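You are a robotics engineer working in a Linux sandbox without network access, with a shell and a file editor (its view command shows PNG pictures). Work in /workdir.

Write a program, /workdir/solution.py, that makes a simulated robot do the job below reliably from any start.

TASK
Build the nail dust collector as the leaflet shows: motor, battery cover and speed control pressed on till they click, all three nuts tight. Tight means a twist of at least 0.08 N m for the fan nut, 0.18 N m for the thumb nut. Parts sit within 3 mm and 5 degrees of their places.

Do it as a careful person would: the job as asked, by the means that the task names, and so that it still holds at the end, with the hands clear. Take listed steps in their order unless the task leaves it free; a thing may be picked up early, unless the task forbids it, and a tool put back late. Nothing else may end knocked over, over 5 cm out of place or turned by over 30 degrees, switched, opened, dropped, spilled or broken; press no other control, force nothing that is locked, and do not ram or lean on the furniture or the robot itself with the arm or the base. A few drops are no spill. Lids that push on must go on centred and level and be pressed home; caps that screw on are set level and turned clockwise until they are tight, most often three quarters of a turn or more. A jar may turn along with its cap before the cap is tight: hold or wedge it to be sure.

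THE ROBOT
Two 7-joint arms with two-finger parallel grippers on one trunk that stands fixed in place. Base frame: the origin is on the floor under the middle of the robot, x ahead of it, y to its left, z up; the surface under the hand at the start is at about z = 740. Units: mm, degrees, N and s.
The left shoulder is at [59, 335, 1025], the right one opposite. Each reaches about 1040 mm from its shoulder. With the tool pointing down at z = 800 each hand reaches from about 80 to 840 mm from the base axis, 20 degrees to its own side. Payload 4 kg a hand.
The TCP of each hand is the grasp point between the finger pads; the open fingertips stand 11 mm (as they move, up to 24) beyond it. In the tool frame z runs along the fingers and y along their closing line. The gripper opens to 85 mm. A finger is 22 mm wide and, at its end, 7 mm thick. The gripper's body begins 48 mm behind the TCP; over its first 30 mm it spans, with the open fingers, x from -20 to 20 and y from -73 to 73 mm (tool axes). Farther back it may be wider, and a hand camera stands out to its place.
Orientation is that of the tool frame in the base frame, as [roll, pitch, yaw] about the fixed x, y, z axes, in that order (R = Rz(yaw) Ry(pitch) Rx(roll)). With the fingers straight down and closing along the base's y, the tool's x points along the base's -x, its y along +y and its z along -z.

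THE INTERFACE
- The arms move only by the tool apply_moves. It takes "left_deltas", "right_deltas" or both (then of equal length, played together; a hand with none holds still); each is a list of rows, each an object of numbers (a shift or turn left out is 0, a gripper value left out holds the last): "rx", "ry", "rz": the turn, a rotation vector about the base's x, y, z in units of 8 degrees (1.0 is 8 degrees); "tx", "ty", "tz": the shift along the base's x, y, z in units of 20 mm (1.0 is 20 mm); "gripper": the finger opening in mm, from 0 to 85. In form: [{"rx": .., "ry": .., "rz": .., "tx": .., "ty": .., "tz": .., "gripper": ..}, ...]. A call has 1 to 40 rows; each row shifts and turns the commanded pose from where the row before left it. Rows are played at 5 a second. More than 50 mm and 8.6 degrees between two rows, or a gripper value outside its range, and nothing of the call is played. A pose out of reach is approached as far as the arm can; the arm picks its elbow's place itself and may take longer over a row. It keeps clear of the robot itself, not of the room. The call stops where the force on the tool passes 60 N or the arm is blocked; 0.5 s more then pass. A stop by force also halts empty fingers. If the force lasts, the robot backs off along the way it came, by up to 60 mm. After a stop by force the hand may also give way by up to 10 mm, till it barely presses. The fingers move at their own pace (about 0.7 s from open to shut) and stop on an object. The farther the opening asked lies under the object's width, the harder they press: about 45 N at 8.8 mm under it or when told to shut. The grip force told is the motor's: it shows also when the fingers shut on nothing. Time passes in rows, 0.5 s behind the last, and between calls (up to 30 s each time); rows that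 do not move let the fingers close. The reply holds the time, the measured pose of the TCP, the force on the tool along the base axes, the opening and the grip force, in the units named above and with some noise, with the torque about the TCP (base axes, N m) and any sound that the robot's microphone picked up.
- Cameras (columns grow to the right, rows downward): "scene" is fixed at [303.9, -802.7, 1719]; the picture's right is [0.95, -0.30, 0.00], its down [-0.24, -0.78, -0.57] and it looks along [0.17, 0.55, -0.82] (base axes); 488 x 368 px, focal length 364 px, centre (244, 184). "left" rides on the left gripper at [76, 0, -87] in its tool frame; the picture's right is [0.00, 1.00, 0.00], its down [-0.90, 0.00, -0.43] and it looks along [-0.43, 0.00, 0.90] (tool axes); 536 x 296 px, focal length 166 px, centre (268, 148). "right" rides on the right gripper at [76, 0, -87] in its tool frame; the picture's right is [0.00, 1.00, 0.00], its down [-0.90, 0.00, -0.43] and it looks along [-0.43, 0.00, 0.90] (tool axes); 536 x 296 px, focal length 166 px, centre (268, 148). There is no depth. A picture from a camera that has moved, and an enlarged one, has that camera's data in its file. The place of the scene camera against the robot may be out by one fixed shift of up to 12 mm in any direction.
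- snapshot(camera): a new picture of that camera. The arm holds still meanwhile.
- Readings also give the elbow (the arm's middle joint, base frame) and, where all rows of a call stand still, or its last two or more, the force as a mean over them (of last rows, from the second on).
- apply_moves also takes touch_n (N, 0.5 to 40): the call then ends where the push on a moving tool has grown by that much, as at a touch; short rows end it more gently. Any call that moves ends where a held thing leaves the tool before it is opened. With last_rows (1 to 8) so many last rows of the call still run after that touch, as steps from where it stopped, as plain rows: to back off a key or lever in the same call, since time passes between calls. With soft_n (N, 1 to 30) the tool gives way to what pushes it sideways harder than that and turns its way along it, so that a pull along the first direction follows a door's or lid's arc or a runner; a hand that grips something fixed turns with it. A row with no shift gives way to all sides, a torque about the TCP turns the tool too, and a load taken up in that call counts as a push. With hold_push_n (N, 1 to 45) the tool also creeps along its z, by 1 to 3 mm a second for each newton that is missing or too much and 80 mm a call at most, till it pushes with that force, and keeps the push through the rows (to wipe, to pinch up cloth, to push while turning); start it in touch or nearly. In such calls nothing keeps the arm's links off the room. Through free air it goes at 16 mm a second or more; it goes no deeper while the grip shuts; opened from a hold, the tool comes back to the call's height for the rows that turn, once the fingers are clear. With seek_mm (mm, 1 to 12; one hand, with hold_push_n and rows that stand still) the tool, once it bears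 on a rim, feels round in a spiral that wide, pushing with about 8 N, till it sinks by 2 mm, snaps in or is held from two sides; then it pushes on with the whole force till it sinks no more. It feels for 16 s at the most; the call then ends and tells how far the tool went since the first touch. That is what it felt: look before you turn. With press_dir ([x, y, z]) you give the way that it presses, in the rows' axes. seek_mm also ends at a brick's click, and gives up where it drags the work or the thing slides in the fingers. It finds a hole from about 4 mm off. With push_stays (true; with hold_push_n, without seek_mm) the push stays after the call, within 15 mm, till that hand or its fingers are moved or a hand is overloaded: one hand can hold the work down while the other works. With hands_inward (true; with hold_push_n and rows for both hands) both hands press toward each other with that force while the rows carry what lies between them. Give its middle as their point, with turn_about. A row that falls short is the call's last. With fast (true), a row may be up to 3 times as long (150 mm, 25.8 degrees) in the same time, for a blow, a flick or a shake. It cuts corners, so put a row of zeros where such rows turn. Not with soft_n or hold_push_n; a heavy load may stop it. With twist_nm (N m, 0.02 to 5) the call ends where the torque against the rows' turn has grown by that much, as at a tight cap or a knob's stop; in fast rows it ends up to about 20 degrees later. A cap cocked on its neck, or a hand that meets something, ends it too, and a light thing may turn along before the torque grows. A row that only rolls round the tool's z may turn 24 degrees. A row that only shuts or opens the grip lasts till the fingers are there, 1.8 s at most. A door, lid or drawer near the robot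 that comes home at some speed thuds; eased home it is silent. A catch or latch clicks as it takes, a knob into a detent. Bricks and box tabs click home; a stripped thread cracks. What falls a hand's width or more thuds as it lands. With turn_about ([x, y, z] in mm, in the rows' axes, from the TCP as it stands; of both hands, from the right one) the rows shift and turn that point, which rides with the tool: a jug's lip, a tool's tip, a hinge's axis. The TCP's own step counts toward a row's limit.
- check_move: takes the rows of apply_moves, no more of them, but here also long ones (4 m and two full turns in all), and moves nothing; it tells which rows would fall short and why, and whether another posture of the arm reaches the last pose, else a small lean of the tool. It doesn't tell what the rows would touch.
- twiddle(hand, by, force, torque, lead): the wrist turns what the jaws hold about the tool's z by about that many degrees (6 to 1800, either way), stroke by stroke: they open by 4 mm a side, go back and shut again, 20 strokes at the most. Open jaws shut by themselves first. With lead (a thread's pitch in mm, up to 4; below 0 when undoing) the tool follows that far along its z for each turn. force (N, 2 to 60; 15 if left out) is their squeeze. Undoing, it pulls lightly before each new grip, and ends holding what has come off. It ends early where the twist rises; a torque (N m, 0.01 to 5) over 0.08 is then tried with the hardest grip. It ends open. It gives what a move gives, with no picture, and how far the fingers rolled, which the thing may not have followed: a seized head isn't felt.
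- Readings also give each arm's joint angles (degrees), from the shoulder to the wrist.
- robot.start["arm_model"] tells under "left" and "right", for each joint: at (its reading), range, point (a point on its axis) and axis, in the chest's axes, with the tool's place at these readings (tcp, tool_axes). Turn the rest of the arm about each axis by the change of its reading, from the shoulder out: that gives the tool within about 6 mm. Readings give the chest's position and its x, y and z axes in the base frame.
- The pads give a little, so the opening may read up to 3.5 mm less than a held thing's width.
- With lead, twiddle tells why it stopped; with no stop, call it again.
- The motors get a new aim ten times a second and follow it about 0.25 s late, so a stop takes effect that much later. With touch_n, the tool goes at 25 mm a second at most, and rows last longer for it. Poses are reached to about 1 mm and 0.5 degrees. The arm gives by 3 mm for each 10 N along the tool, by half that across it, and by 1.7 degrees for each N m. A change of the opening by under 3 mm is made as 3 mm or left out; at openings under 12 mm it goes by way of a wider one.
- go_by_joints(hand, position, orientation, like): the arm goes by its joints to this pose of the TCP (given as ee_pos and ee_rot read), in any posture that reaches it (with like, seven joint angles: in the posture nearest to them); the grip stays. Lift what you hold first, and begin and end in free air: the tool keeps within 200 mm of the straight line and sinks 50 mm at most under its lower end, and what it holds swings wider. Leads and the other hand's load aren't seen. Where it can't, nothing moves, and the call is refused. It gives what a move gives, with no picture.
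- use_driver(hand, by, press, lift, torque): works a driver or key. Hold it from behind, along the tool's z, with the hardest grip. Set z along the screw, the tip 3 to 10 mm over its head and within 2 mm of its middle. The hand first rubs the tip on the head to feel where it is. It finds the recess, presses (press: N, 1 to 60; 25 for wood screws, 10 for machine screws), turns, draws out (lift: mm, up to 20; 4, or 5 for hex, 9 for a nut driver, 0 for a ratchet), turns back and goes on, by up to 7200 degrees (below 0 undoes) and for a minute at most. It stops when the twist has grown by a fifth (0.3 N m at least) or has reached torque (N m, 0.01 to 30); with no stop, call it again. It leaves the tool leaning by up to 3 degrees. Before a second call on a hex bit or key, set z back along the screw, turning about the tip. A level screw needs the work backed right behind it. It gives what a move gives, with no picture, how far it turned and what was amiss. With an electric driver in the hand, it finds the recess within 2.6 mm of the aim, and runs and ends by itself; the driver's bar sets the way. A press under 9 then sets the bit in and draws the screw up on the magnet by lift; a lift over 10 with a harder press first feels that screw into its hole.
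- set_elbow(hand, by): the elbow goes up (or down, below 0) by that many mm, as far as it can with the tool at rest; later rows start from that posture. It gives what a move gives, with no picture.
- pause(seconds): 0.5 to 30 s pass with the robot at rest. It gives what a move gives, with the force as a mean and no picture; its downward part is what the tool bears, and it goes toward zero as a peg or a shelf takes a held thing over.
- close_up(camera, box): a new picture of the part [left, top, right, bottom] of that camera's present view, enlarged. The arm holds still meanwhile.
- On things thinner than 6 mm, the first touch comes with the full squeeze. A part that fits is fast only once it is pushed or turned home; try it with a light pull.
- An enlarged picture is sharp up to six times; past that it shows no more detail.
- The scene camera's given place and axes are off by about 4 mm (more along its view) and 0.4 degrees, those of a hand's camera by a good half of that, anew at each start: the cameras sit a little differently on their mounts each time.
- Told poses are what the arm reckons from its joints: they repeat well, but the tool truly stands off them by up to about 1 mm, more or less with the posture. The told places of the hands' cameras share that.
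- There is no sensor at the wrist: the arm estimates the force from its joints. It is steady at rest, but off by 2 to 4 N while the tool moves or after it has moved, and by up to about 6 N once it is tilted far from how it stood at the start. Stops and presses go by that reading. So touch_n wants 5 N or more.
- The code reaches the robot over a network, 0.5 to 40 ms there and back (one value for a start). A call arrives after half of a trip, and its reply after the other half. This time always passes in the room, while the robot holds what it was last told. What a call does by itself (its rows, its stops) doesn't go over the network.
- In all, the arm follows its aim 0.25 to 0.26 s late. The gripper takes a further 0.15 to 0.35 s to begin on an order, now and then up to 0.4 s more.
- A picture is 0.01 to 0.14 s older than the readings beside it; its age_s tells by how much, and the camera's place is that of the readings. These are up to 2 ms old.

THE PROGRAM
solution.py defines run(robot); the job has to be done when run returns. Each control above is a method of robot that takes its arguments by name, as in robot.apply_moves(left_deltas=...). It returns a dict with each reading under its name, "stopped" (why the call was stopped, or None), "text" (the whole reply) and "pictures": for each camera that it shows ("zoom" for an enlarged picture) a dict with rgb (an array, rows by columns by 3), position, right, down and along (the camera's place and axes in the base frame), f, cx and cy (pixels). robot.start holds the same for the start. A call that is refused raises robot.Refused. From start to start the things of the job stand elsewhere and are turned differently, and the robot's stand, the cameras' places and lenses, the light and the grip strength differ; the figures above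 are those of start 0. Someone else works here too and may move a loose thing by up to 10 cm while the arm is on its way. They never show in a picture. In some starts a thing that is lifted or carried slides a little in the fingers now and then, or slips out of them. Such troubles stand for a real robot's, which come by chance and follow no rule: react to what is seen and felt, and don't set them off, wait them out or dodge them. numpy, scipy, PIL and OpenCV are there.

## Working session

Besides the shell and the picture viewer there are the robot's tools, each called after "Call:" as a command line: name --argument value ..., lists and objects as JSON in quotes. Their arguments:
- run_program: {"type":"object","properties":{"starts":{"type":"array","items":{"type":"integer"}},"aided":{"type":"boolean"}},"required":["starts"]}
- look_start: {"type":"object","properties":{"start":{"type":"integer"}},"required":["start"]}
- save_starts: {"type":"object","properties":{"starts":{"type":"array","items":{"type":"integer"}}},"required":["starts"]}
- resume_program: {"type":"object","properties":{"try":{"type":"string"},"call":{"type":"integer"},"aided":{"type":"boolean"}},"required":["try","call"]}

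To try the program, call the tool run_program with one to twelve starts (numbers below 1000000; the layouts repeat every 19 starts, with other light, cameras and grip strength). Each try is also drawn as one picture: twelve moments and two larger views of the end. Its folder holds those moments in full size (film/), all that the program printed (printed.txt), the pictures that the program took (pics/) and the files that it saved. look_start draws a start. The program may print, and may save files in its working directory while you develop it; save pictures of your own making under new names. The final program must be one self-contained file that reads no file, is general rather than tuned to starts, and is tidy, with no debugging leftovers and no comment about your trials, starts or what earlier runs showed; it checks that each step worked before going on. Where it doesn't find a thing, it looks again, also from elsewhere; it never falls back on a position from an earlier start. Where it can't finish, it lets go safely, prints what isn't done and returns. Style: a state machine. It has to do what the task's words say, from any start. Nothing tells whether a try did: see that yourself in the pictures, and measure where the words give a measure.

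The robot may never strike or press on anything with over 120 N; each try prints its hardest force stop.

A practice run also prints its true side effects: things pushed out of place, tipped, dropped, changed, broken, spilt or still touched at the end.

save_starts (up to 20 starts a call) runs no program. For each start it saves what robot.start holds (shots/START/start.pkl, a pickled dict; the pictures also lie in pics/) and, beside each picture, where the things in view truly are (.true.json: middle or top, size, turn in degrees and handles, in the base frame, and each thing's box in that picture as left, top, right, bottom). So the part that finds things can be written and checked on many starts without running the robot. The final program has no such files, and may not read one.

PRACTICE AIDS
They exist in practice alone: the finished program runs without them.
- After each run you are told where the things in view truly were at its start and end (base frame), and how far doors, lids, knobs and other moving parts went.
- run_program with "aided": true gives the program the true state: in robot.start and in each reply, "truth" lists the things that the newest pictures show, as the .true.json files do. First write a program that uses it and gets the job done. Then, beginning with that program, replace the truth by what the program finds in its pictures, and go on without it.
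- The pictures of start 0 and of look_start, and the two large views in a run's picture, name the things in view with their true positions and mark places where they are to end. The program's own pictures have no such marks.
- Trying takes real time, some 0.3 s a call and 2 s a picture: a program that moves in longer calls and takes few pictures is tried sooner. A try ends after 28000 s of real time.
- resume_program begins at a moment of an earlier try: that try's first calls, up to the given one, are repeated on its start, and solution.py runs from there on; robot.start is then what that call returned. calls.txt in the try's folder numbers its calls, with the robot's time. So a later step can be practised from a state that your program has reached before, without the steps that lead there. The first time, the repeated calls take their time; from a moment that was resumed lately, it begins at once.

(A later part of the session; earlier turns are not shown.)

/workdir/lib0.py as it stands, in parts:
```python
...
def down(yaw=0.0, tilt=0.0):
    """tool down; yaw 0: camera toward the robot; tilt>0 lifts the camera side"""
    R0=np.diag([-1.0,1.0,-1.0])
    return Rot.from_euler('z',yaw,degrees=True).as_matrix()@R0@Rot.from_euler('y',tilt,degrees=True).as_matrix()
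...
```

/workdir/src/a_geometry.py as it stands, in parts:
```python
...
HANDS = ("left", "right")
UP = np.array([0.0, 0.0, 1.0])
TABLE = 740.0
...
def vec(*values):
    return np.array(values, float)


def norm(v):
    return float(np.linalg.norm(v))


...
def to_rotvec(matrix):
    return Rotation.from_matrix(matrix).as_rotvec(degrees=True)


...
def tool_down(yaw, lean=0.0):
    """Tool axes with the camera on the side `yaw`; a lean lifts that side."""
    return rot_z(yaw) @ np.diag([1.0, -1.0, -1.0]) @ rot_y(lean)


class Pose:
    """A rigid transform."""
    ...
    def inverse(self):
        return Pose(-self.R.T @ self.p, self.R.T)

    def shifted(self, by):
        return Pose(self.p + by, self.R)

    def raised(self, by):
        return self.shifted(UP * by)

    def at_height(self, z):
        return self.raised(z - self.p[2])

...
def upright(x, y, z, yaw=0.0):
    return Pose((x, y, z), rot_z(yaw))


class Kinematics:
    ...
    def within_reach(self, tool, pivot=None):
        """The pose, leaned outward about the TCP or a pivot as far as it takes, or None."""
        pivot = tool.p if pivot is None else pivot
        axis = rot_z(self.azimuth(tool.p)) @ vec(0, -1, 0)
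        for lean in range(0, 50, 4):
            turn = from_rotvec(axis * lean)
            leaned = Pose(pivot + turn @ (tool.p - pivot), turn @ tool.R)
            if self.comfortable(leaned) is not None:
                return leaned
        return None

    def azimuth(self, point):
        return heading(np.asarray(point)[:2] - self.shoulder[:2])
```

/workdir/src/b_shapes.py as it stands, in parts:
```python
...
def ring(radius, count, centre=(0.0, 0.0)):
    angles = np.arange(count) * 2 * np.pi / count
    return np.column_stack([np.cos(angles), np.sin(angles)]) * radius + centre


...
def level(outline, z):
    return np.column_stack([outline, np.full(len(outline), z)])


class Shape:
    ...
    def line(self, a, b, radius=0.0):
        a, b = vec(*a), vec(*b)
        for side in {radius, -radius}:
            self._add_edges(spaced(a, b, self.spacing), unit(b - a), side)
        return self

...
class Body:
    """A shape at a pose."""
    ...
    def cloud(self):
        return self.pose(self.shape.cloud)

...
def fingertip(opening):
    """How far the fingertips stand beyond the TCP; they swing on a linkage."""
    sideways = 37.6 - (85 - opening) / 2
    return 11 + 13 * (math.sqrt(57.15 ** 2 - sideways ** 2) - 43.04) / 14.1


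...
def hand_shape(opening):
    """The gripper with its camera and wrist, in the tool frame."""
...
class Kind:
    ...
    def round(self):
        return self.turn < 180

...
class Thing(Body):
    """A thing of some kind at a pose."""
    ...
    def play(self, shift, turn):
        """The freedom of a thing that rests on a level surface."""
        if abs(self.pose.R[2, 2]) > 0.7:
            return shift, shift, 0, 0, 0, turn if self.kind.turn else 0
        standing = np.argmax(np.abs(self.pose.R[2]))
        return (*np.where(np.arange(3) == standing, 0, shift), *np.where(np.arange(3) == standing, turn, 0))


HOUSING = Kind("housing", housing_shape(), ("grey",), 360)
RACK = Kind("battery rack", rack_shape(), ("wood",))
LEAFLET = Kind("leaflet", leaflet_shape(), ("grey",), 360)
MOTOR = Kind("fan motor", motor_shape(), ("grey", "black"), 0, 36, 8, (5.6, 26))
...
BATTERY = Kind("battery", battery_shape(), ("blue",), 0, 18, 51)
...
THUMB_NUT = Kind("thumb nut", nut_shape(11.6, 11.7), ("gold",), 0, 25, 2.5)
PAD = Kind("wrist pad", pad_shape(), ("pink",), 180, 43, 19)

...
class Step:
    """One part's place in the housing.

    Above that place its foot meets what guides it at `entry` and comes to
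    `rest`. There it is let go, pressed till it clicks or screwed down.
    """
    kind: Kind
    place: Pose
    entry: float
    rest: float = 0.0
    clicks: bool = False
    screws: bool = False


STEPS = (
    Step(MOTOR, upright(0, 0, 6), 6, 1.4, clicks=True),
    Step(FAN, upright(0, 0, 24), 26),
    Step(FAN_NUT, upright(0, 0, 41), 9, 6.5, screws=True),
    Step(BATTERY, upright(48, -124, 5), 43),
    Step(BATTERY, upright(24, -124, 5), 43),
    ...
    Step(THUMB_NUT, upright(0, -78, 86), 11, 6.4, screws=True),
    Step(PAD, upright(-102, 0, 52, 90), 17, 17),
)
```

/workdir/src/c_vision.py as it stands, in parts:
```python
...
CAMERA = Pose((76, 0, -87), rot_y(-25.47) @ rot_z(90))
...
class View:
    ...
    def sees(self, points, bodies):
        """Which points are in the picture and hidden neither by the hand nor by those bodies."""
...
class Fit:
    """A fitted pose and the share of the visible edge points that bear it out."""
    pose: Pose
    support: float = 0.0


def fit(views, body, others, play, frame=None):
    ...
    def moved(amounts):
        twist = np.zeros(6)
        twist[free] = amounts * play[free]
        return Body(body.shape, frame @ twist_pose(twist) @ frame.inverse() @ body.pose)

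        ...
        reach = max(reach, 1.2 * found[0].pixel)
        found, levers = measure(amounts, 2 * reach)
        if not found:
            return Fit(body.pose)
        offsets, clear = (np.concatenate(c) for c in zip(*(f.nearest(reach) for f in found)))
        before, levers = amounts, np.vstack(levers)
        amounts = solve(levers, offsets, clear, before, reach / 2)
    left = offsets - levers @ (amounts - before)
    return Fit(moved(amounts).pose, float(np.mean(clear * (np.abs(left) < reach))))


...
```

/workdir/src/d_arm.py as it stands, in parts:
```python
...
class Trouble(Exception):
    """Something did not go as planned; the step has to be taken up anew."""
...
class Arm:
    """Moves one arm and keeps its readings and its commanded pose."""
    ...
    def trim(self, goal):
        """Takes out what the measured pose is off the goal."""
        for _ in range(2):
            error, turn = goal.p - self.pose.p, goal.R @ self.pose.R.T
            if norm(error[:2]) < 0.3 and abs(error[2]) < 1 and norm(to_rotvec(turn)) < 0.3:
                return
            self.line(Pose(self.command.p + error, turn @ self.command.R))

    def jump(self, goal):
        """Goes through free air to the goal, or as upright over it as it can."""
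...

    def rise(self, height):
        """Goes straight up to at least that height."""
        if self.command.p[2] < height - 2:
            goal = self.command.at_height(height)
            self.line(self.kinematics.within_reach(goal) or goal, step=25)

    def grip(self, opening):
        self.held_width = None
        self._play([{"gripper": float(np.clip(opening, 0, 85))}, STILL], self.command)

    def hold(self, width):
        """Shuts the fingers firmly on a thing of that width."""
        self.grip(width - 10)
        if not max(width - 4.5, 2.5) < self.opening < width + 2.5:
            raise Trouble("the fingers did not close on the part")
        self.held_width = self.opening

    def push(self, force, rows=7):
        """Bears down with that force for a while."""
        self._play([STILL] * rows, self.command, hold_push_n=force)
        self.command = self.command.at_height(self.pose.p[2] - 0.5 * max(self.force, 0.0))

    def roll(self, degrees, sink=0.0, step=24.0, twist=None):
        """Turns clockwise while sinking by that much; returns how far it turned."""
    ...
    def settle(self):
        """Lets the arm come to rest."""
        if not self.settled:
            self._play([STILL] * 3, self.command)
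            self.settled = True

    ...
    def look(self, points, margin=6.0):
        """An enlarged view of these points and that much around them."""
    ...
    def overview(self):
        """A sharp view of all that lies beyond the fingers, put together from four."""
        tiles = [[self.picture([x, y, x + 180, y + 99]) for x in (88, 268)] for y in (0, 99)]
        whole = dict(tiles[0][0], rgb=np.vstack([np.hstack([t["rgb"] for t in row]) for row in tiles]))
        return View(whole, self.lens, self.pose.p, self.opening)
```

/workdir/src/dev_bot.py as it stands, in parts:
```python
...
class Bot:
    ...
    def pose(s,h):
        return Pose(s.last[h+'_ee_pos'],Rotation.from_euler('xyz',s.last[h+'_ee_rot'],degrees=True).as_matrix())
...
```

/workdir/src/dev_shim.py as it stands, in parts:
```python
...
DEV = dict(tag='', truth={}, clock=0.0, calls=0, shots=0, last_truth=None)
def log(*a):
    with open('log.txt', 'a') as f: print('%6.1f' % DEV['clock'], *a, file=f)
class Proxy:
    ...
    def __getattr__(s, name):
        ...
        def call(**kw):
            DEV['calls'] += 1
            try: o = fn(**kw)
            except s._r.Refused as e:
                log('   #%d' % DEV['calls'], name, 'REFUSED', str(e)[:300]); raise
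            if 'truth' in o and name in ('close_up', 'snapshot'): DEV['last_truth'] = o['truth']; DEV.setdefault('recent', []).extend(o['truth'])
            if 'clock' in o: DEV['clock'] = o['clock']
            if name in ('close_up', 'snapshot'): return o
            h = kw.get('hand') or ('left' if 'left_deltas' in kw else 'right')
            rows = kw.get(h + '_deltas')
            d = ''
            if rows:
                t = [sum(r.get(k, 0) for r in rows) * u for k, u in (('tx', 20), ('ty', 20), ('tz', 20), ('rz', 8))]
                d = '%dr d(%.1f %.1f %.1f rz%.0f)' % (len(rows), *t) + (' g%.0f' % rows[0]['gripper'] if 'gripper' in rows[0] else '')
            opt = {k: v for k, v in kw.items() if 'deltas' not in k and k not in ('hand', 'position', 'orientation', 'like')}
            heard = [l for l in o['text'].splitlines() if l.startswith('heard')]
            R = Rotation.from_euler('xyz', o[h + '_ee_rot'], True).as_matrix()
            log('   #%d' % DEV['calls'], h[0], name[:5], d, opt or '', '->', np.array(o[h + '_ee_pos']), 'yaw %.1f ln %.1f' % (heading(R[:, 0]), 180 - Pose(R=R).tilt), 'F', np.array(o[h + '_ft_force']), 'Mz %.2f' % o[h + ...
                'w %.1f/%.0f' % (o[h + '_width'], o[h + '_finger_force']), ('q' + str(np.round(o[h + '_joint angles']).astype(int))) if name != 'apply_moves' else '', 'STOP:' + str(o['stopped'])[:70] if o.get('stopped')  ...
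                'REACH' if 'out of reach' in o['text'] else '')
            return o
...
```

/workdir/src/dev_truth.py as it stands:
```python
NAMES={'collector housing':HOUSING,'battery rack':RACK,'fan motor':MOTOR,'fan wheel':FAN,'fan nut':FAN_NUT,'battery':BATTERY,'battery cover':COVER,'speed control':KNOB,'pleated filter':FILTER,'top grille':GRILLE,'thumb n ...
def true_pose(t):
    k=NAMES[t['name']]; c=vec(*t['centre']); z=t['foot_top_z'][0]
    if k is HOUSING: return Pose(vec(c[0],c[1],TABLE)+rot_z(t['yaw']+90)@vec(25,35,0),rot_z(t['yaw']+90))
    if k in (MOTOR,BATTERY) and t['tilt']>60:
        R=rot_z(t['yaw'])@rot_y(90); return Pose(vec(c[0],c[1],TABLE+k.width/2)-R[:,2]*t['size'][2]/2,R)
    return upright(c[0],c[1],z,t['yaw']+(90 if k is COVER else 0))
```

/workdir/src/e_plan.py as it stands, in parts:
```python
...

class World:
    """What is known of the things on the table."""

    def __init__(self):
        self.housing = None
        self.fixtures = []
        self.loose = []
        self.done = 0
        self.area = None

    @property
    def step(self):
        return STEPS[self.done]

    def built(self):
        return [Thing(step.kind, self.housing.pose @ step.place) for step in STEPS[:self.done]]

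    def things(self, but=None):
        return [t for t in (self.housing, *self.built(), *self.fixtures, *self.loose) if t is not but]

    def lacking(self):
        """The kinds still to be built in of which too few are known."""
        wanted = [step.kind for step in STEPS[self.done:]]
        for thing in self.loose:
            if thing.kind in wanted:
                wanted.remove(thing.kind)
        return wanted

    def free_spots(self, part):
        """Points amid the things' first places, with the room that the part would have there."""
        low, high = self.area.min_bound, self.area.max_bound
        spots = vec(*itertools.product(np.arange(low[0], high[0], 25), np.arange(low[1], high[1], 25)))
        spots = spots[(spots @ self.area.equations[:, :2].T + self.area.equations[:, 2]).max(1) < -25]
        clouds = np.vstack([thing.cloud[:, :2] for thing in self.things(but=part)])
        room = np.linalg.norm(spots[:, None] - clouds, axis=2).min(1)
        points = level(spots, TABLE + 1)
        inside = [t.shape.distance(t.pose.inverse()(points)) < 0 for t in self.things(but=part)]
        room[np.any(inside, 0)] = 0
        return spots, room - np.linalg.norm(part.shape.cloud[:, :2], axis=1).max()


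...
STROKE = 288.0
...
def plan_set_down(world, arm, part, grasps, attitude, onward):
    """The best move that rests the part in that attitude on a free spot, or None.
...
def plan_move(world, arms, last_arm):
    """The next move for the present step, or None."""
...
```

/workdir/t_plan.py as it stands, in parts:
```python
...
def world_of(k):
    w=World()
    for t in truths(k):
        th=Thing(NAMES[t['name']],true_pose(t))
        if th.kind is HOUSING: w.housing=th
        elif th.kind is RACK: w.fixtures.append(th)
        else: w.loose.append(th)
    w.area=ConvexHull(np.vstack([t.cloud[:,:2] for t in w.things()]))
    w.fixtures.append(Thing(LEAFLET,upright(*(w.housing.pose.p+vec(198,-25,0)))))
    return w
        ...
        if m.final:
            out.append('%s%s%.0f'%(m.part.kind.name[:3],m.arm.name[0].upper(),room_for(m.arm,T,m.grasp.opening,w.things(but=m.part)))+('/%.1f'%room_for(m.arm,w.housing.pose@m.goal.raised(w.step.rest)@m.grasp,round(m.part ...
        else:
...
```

```bash
cd /workdir && python3 - <<'EOF'
def sub(path, old, new):
    s=open(path).read(); assert s.count(old)==1,(path,old,s.count(old)); open(path,'w').write(s.replace(old,new))
s=open('src/e_plan.py').read()
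a=s.index('class World:'); b=s.index('    def free_spots')
s=s[:a]+'''class World:
    """What is known of the things on the table, and how many steps are done."""

    def __init__(self):
        self.known = []
        self.done = 0
        self.area = None

    @property
    def step(self):
        return STEPS[self.done]

    @property
    def housing(self):
        return self.first(HOUSING)

    @property
    def loose(self):
        return [thing for thing in self.known if thing.kind.width]

    def first(self, kind):
        return next((thing for thing in self.known if thing.kind is kind), None)

    def things(self, but=None):
        """All that is known, with the parts that are built in."""
        steps = STEPS[:self.done] if self.housing else ()
        built = [Thing(step.kind, self.housing.pose @ step.place) for step in steps]
        return [thing for thing in self.known + built if thing is not but]

    def lacking(self):
        """The kinds of the things that ought to be on the table and are not known."""
        wanted = [HOUSING, LEAFLET, RACK] + [step.kind for step in STEPS[self.done:]]
        for thing in self.known:
            wanted.remove(thing.kind)
        return wanted

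    def take_stock(self, views, held=None):
        """Forgets what these views show to be gone, and looks in them for what is lacking."""
        for thing in list(self.known):
            if thing is not held and gone(views, thing, self.things(but=thing)):
                self.known.remove(thing)
        for kind in self.lacking():
            found = detect(views, kind, self.things()) if kind is HOUSING or self.housing else None
            if found:
                self.known.append(found)

'''+s[b:]
open('src/e_plan.py','w').write(s)
sub('src/a_geometry.py','''leaned outward about the TCP or a pivot as far as it takes''','''leaned about the TCP or a pivot as far as it takes''')
sub('src/a_geometry.py','for lean in range(0, 50, 4):','for lean in sorted(range(48, -49, -4), key=abs):')
sub('src/b_shapes.py','''    `rest`. There it is let go, pressed till it clicks or screwed down.
''','''    `rest`. There it is let go, pressed till it clicks or screwed down. A part
    that `sinks` is let go above its place, where the fingers cannot follow it.
''')
sub('src/b_shapes.py','''    screws: bool = False
''','''    screws: bool = False
    sinks: bool = False
''')
sub('src/b_shapes.py','upright(-102, 0, 52, 90), 17, 17)','upright(-102, 0, 52, 90), 12, 12, sinks=True)')
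sub('src/b_shapes.py','("pink",), 180, 43, 19)','("pink",), 180, 42, 24)')
sub('src/c_vision.py','''    """A fitted pose and the share of the visible edge points that bear it out."""
    pose: Pose
    support: float = 0.0
''','''    """A fitted pose, the share of the edges that is in view and the share of these that bears it out."""
    pose: Pose
    support: float = 0.0
    seen: float = 0.0
''')
sub('src/c_vision.py','''    return Fit(moved(amounts).pose, float(np.mean(clear * (np.abs(left) < reach))))''','''    return Fit(moved(amounts).pose, float(np.mean(clear * (np.abs(left) < reach))),
               len(left) / len(body.shape.edges))''')
s=open('t_plan.py').read()
s=s.replace('''        if th.kind is HOUSING: w.housing=th
        elif th.kind is RACK: w.fixtures.append(th)
        else: w.loose.append(th)
''','''        w.known.append(th)
''').replace('w.fixtures.append','w.known.append').replace('w.loose.remove','w.known.remove')
open('t_plan.py','w').write(s)
EOF
cat > src/f_job.py <<'EOF'


# ----------------------------------------------------------------------------
# The job
# ----------------------------------------------------------------------------

State = enum.Enum("State", "SURVEY CALIBRATE PLAN SIGHT APPROACH GRASP CARRY SET_DOWN INSERT "
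                           "PRESS SCREW RELEASE TAMP CHECK RECOVER FINISH END")

ABOVE_ALL = TABLE + 132
SURVEY_HEIGHT = TABLE + 430
STATIONS = ((420, 250), (730, 200), (730, -400), (420, -400))
MORE_STATIONS = ((600, -620), (330, -80), (760, -100), (600, 420), (840, -420), (300, -600), (840, 200))
MOST_TROUBLES = 8


def ring_search():
    """Level offsets to try, from the middle outward."""
    return [np.zeros(3), *level(np.vstack([ring(0.9, 6), ring(1.8, 10)]), 0)]


class Job:
    """The state machine; each state is a method that returns the next state."""

    def __init__(self, robot):
        self.arms = [Arm(robot, name) for name in HANDS]
        self.world = World()
        self.arm = None
        self.move = None
        self.lost_at = None
        self.troubles = 0
        self.reason = ""

    def run(self):
        state = State.SURVEY
        while state is not State.END:
            try:
                state = getattr(self, state.name.lower())()
            except Trouble as trouble:
                print(f"{state.name.lower()}: {trouble}")
                self.troubles += 1
                self.reason = str(trouble)
                state = State.RECOVER if self.troubles < MOST_TROUBLES else State.FINISH

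    # Moving about ------------------------------------------------------------

    @property
    def held(self):
        """The part in the hand at its present pose, or None."""
        if not self.arm.held_width:
            return None
        self.move.part.pose = self.arm.pose @ self.move.grasp.inverse()
        return self.move.part

    def goal(self):
        """Where the part of the present move is to go."""
        return self.world.housing.pose @ self.move.goal if self.move.final else self.move.goal

    def travel(self, arm, goal):
        """Takes a hand to above the goal: over all things, and round the leaflet."""
        hang = max(25.0, norm(self.move.grasp.p)) if arm.held_width else 25.0
        over = goal.at_height(max(goal.p[2], ABOVE_ALL + hang))
        leaflet = self.world.first(LEAFLET)
        front = leaflet.pose.p[0] - 10 if leaflet else math.inf

        def in_front(pose):
            beyond = pose.p[0] - front - max(pose.p[2] - ABOVE_ALL - hang, 0)
            return pose.shifted(vec(-beyond, 0, 0)) if beyond > 5 else pose

        arm.rise(ABOVE_ALL + hang)
        if in_front(arm.command) is not arm.command:
            arm.glide(in_front(arm.command))
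        arm.jump(in_front(over))
        if in_front(over) is not over:
            arm.glide(over)

    def park(self, arm):
        berth = Pose((300, math.copysign(480, arm.kinematics.shoulder[1]), TABLE + 260), tool_down(0))
        if norm(arm.command.p - berth.p) > 20:
            self.travel(arm, berth)

    def employ(self, arm):
        """Makes way for this arm."""
        for other in self.arms:
            if other is not arm:
                self.park(other)
        self.arm = arm

    # Looking -----------------------------------------------------------------

    def view_from(self, spot):
        """A view of the table from high above a spot, by the nearer hand."""
        self.employ(min(self.arms, key=lambda arm: norm(arm.kinematics.shoulder[:2] - spot)))
        R = tool_down(0, 11)
        self.travel(self.arm, Pose(vec(*spot, SURVEY_HEIGHT) - R @ CAMERA.p, R))
        return self.arm.overview()

    def look_round(self, point):
        """Takes stock of what lies about a point under the hand."""
        around = level(ring(170, 8, point[:2]), TABLE)
        self.world.take_stock([self.arm.look(around)], self.held)

    def locate(self, thing, shift, turn):
        """Fits a thing that should be under the hand, within that shift and turn of its pose."""
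        held, view = self.held, self.arm.look(thing.cloud, shift + 4)
        others = self.world.things(but=thing)
        return fit([view], thing, others, thing.play(shift, turn))

    def locate_housing(self):
        """Makes sure of the housing's pose from above it; False if it was not where it had been."""
        housing = self.world.housing
        found = self.locate(housing, 8, 3)
        if found.support > 0.5 and (found.seen > 0.3 or norm(found.pose.p - housing.pose.p) > 2.5):
            housing.pose = found.pose
        elif found.support <= 0.5 and found.seen > 0.15:
            self.lost_at = housing.pose.p
            self.world.known.remove(housing)
            return False
        return True

    def has_slid(self):
        """Whether the part no longer sits in the fingers as it was taken."""
        part, tool = self.held, self.arm.pose
        near = part.cloud[np.linalg.norm(part.cloud - tool.p, axis=1) < 95]
        found = fit([self.arm.look(near, 10)], part, [], (4, 0.6, 4, 0, 8, 0), tool)
        return False

    # States ------------------------------------------------------------------

    def survey(self):
        """Looks for what is lacking: where it was last, then all over the table."""
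        world, views = self.world, []
        rounds = [STATIONS] + [[spot] for spot in MORE_STATIONS]
        if self.lost_at is not None:
            rounds.insert(0, [self.lost_at[:2]])
        self.lost_at = None
        for spots in rounds:
            views += [self.view_from(spot) for spot in spots]
            world.take_stock(views, self.held)
            if not world.lacking():
                break
        for kind in (HOUSING, world.step.kind):
            if kind in world.lacking() and not world.first(kind):
                raise Trouble(f"the {kind.name} was not found")
        if world.area is None:
            return State.CALIBRATE
        if self.move and self.move.arm.held_width:
            self.employ(self.move.arm)
            return State.CARRY
        return State.PLAN

    def calibrate(self):
        """Each hand looks at the housing from three sides to learn how its camera sits."""
        housing = self.world.housing
        centre = housing.pose(vec(-25, -35, 40))
        for arm in sorted(self.arms, key=lambda arm: arm is not self.arm):
            self.employ(arm)
            views, arm.lens.mount = [], CAMERA
            for turn in (-120, 0, 120):
                R = tool_down(arm.kinematics.azimuth(centre) + turn)
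                tool = Pose(centre + UP * 150 - 15 * R[:, 0], R)
                self.travel(arm, arm.kinematics.within_reach(tool, centre) or tool)
                views.append(arm.look(housing.cloud, 12))
            found = calibrate(views, housing, self.world.things(but=housing))
            if found.support < 0.6:
                arm.lens.mount = CAMERA
                self.world.known.remove(housing)
                raise Trouble("the housing looked different from different sides")
            housing.pose = found.pose
        self.world.area = ConvexHull(np.vstack([thing.cloud[:, :2] for thing in self.world.loose]))
        return State.PLAN

    def plan(self):
        world = self.world
        if world.done == len(STEPS):
            return State.FINISH
        if world.area is None or not world.housing or not world.first(world.step.kind):
            return State.SURVEY
        self.move = plan_move(world, self.arms, self.arm)
        if self.move is None:
            world.known = [thing for thing in world.known if thing.kind is not world.step.kind]
            raise Trouble(f"there was no room to take the {world.step.kind.name}")
        self.employ(self.move.arm)
        blocks_view = self.move.final and self.move.part.shape.radius > 60
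        return State.SIGHT if blocks_view else State.APPROACH

    def sight(self):
        """Looks at the place before a part that would hide it is in the hand."""
        self.travel(self.arm, self.goal() @ self.move.grasp)
        return State.APPROACH if self.locate_housing() else State.SURVEY

    def approach(self):
        """Goes over the part and makes sure that it and its neighbours are still there."""
        part, before = self.move.part, set(self.world.known)
        self.travel(self.arm, part.pose @ self.move.grasp)
        self.look_round(part.pose.p)
        if part not in self.world.known:
            self.lost_at = part.pose.p
        return State.GRASP if set(self.world.known) == before else State.PLAN

    def grasp(self):
        arm, part, grasp = self.arm, self.move.part, self.move.grasp
        tool = part.pose @ grasp
        clear = part.top + 8 - Body(hand_shape(grasp.opening), tool).bottom
        arm.line(tool.raised(clear + 15), step=25, opening=grasp.opening)
        found = self.locate(part, 5, 6)
        if found.support < 0.4:
            self.lost_at = part.pose.p
            self.world.known.remove(part)
            raise Trouble(f"the {part.kind.name} was not where it had been seen")
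        part.pose = found.pose
        tool = part.pose @ grasp
        arm.line(tool.raised(clear), step=10)
        if arm.line(tool, step=5, touch=9):
            raise Trouble("the open fingers met something")
        arm.trim(tool)
        arm.hold(grasp.width)
        grasp.p = grasp(tool.inverse()(arm.pose.p) * vec(1, 0, 1))
        self.has_slid()
        arm.line(arm.command.raised(clear), step=12)
        return State.CARRY

    def carry(self):
        """Takes the part to above its goal; a nut arrives wound back for its first stroke."""
        arm, move = self.arm, self.move
        wind = STROKE / 2 if move.final and self.world.step.screws else 0.0
        self.travel(arm, self.goal() @ upright(0, 0, 0, -wind) @ move.grasp)
        if not move.final:
            return State.SET_DOWN
        if wind:
            arm.roll(-wind)
        return State.INSERT if self.locate_housing() else State.SURVEY

    def set_down(self):
        arm, move = self.arm, self.move
        tool = move.goal @ move.grasp
        arm.line(tool.raised(70), step=25)
        arm.line(tool.raised(15), step=15)
        self.has_slid()
        arm.trim(tool.raised(15))
        arm.line(tool.raised(-5), step=2, touch=6)
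        if abs(arm.pose.p[2] - tool.p[2]) > 8:
            raise Trouble("the part did not come down on the table")
        move.part.pose = move.goal
        arm.let_go(move.grasp.opening)
        arm.line(tool.raised(70), step=12)
        return State.PLAN

    def insert(self):
        """Lowers the part till it bears; where that is on a rim, it tries again beside."""
        arm, step = self.arm, self.world.step
        seat = self.goal() @ self.move.grasp
        arm.line(seat.raised(step.entry + 10), step=20)
        self.has_slid()
        arm.sounds.clear()
        for offset in ring_search():
            tool = seat.shifted(offset)
            arm.line(tool.raised(step.entry + 4), step=10)
            arm.trim(tool.raised(step.entry + 4))
            if step.sinks:
                arm.line(arm.command.raised(-4), step=2, touch=6)
                return State.RELEASE
            if not arm.line(arm.command.at_height(tool.p[2] + step.rest - 7), step=2.5, touch=7):
                raise Trouble("the part met nothing where it should rest")
            if step.rest + 3 < arm.pose.p[2] - seat.p[2] < step.entry - 4:
                arm.push(14)
            if arm.pose.p[2] - seat.p[2] < step.rest + min(3, (step.entry - step.rest) / 2):
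                return State.PRESS if step.clicks else State.SCREW if step.screws else State.RELEASE
            arm.line(arm.command.at_height(tool.p[2] + step.entry + 4), step=10)
        raise Trouble(f"the {step.kind.name} did not go in")

    def press(self):
        """Bears down ever harder till the part clicks."""
        arm = self.arm
        for force in (20, 32, 45):
            if "snap" not in arm.sounds:
                arm.push(force)
        for _ in range(4):
            if "snap" not in arm.sounds and arm.force < 52:
                arm.line(arm.command.raised(-1.5))
                arm.settle()
        if "snap" not in arm.sounds:
            arm.push(3)
            raise Trouble(f"the {self.world.step.kind.name} did not click")
        return State.RELEASE

    def screw(self):
        """Turns the nut stroke by stroke till its twist has stopped the hand twice running."""
        arm, step, width = self.arm, self.world.step, self.move.grasp.width
        start, turned, stops = arm.command.at_height(arm.pose.p[2]), 0.0, 0

        def height():
            return start.p[2] - min(turned / 360, step.rest)

        while turned < (step.rest + 3) * 360:
            brisk = turned < (step.rest - 2.3) * 360
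            arm.line(start.at_height(height() - 1.5))
            went = arm.roll(STROKE, STROKE / 360, *((24, 0.45) if brisk else (8, 0.28)))
            turned += went
            stops = 0 if not arm.stopped else stops + 1 if went < 40 else 1
            if stops >= (2 if turned > (step.rest - 1.2) * 360 else 4):
                return State.RELEASE
            arm.let_go(width + 8)
            arm.roll(-went, arm.command.p[2] - height())
            arm.line(start.at_height(height()))
            arm.hold(width)
        raise Trouble(f"the {step.kind.name} did not get tight")

    def release(self):
        arm, step = self.arm, self.world.step
        if arm.force > 9:
            arm.push(3)
        self.world.known.remove(self.move.part)
        arm.let_go(self.move.grasp.opening - 6 * (not step.sinks))
        arm.line((self.goal() @ self.move.grasp).raised(self.move.part.shape.cloud[:, 2].max() + 15), step=10)
        return State.TAMP if step.sinks else State.CHECK

    def tamp(self):
        """Presses lightly on the part with shut fingers, and feels whether it is down."""
        arm = self.arm
        top = Thing(self.world.step.kind, self.goal()).top + fingertip(0)
        arm.line(arm.command.at_height(top + 22), opening=0)
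        arm.grip(0)
        arm.line(arm.command.at_height(top - 6), step=2.5, touch=6)
        if arm.pose.p[2] > top + 2:
            arm.push(15)
        arm.line(arm.command.at_height(top + 22), step=10)
        return State.CHECK

    def check(self):
        """Looks whether the part sits in its place."""
        world = self.world
        self.arm.rise(ABOVE_ALL + 25)
        world.done += 1
        self.locate_housing()
        world.done -= 1
        if world.housing:
            part = Thing(world.step.kind, self.goal())
            found = self.locate(part, 4, 6)
        print(f"the {world.step.kind.name} is in")
        world.done += 1
        self.troubles, self.move = 0, None
        return State.PLAN

    def recover(self):
        """Gets the hand clear after a trouble, and puts back what it still holds."""
        arm, move, world = self.arm, self.move, self.world
        if arm.held_width and arm.line(arm.command.raised(40), step=5, touch=10):
            arm.let_go(move.grasp.opening - 6)
        if arm.held_width:
            self.move = plan_set_down(world, arm, move.part, [(0.0, move.grasp)], upright(0, 0, TABLE), lambda pose: 0.0)
            if self.move:
                return State.CARRY
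        if move:
            self.lost_at = arm.pose.p
            if move.part in world.known:
                world.known.remove(move.part)
        self.move = None
        arm.rise(ABOVE_ALL + 25)
        return State.SURVEY

    def finish(self):
        for arm in self.arms:
            self.park(arm)
        left = [step.kind.name for step in STEPS[self.world.done:]]
        print(f"Not done: {', '.join(left)} ({self.reason})." if left else "The dust collector is built.")
        return State.END


def run(robot):
    Job(robot).run()
EOF
python3 - <<'EOF'
def sub(path, old, new):
    s=open(path).read(); assert s.count(old)==1,(path,old,s.count(old)); open(path,'w').write(s.replace(old,new))
sub('/workdir/src/d_arm.py','''    def rise(self, height):
        """Goes straight up to at least that height."""
        if self.command.p[2] < height - 2:
            goal = self.command.at_height(height)
            self.line(self.kinematics.within_reach(goal) or goal, step=25)
''','''    def glide(self, goal):
        """Goes straight through free air to the goal, leaning if it has to."""
        self.line(self.kinematics.within_reach(goal) or goal, step=25)

    def rise(self, height):
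        """Goes straight up to at least that height."""
        if self.command.p[2] < height - 2:
            self.glide(self.command.at_height(height))
''')
sub('/workdir/src/d_arm.py','''    def push(self, force, rows=7):''','''    def let_go(self, opening):
        """Takes the load off the hand where it stands and opens the fingers."""
        self.held_width = None
        self.line(self.command.at_height(self.pose.p[2]))
        self.grip(opening)

    def push(self, force, rows=7):''')
EOF
cat > src/dev_job.py <<'EOF'


# ---- dev: logging of the job ----
import traceback, os
_fit, _calibrate = fit, calibrate
def _truth_near(view, kind, pose):
    c = [t for t in getattr(view, 'truth', []) if NAMES.get(t['name']) is kind]
    mid = pose(kind.shape.cloud.max(0) / 2 + kind.shape.cloud.min(0) / 2)
    return min(c, key=lambda t: norm(vec(*t['centre']) - mid), default=None), mid
def fit(views, body, others, play, frame=None):
    f = _fit(views, body, others, play, frame)
    if DEV.get('quiet'): return f
    kind = getattr(body, 'kind', None); ref = frame or body.pose
    d = ref.inverse() @ f.pose @ body.pose.inverse() @ ref
    t, mid = _truth_near(views[0], kind, f.pose) if kind else (None, None)
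    log('  FIT', 'inhand' if frame else '', kind.name if kind else '?', 'v%d' % views[0].n, 'sup %.2f seen %.2f' % (f.support, f.seen), 'd', d.p.round(2).tolist(), to_rotvec(d.R).round(1).tolist(), 'at', f.pose.p, 'yaw %.1f' % f.pose.yaw,
        ('| truth-fit %s tilt %s yaw %s z %s' % ((vec(*t['centre']) - mid).round(1).tolist(), t['tilt'], t['yaw'], t['foot_top_z'])) if t else '')
    with open('fits.pks', 'ab') as o:
        pickle.dump(dict(n=views[0].n, kind=kind.name, pose=(body.pose.p, body.pose.R), play=play, frame=None if frame is None else (frame.p, frame.R), out=(f.pose.p, f.pose.R), support=f.support, seen=f.seen, tag=DEV['tag'],
                         others=[(x.kind.name, x.pose.p, x.pose.R) for x in others]), o)
    return f
def calibrate(views, housing, others):
    DEV['quiet'] = True; f = _calibrate(views, housing, others); DEV['quiet'] = False
    d = CAMERA.inverse() @ views[0].lens.mount
    log('  CALIB sup %.2f' % f.support, f.pose.p, 'yaw %.2f' % f.pose.yaw, 'mount', d.p.round(2).tolist(), to_rotvec(d.R).round(2).tolist()); return f
def _wrap_state(name):
    fn = getattr(Job, name)
    def state(self):
        DEV['tag'] = '%s %d' % (name, self.world.done); DEV['job'] = self
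        log('==', name.upper(), self.world.done, STEPS[self.world.done].kind.name if self.world.done < len(STEPS) else '')
        if DEV['clock'] > DEV.get('limit', 3000) and name != 'finish': self.reason = 'dev time limit'; return State.FINISH
        if self.world.done >= DEV.get('stop_after', 99) and name == 'plan': return State.FINISH
        t0 = _time.process_time()
        try: out = fn(self)
        except Trouble as e:
            log('!! TROUBLE', type(e).__name__, e); raise
        if name == 'plan' and self.move:
            m = self.move; log('  MOVE', m.arm.name, m.part.kind.name, 'final' if m.final else 'to %s' % m.goal.p, 'from', m.part.pose.p, 'lean %.0f > %.0f' % (180 - (m.part.pose @ m.grasp).tilt, 180 - (m.goal @ m.grasp).tilt), 'w', m.grasp.width, 'cpu %.1f' % (_time.process_time() - t0))
        return out
    setattr(Job, name, state)
for _s in State:
    if _s is not State.END: _wrap_state(_s.name.lower())
_take_stock = World.take_stock
def _logged_stock(self, views, held=None):
    before = list(self.known); t0 = _time.process_time(); DEV['quiet'] = True
    with open('stock.pks', 'ab') as o:
        pickle.dump(dict(views=[v.n for v in views], done=self.done, known=[(x.kind.name, x.pose.p, x.pose.R) for x in self.known], held=self.known.index(held) if held in self.known else None, tag=DEV['tag']), o)
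    _take_stock(self, views, held); DEV['quiet'] = False
    log('  STOCK', ['v%d' % v.n for v in views], 'gone', [(t.kind.name, t.pose.p) for t in before if t not in self.known], 'new', [(t.kind.name, t.pose.p, round(t.pose.tilt)) for t in self.known if t not in before], 'lacking', [k.name for k in self.lacking()], 'cpu %.1f' % (_time.process_time() - t0))
World.take_stock = _logged_stock
def run(robot):
    job = Job(Proxy(robot))
    try: job.run()
    except Exception:
        log(traceback.format_exc()); print(traceback.format_exc()[-600:])
    log('END', job.world.done)
EOF
cat > src/dev_standin.py <<'EOF'


# ---- dev: truth in place of detection ----
def _truths(views, kind):
    T = {}
    for v in views:
        for t in v.truth:
            if NAMES.get(t['name']) is kind: T[tuple(t['centre'])] = t
    return list(T.values())
def gone(views, thing, others):
    if thing.kind is LEAFLET: return False
    v = views[-1]
    if not v.sees(np.array([thing.cloud.mean(0)]), others)[0]: return False
    return not any(norm(true_pose(t).p - thing.pose.p) < 6 and abs(true_pose(t).tilt - thing.pose.tilt) < 20 for t in _truths([v], thing.kind))
def detect(views, kind, others):
    if kind is LEAFLET:
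        h = [o for o in others if o.kind is HOUSING][0]
        return Thing(kind, upright(*(h.pose.p + vec(198, -25, 0))))
    for t in _truths(views[-1:], kind) + _truths(views, kind):
        p = true_pose(t)
        if any(o.kind is kind and norm(o.pose.p - p.p) < 12 for o in others): continue
        if t['tilt'] > 10 and kind not in (MOTOR, BATTERY): log('  ODD ATTITUDE', t); continue
        return Thing(kind, p.shifted(np.append(np.random.normal(0, .7, 2), 0)))
EOF
cat > build.sh <<'EOF'
#!/bin/bash
# build.sh dev|standin|final [extra python line]
cd /workdir/src
CORE="a_geometry.py b_shapes.py c_vision.py"
[ -f c2_detect.py ] && [ $1 != standin ] && CORE="$CORE c2_detect.py"
CORE="$CORE d_arm.py e_plan.py f_job.py"
case $1 in
 final) cat $CORE > ../solution.py;;
 dev) cat $CORE dev_truth.py dev_shim.py dev_job.py > ../solution.py;;
 standin) cat $CORE dev_truth.py dev_shim.py dev_job.py dev_standin.py > ../solution.py;;
esac
[ -n "$2" ] && echo "$2" >> ../solution.py
cd ..; python3 -c "import ast;ast.parse(open('solution.py').read())" && python3 -c "import solution" && wc -l solution.py; python3 -m pyflakes solution.py 2>/dev/null
EOF
chmod +x build.sh; ./build.sh standin "DEV['stop_after']=3"
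```

```text
1645 solution.py
```

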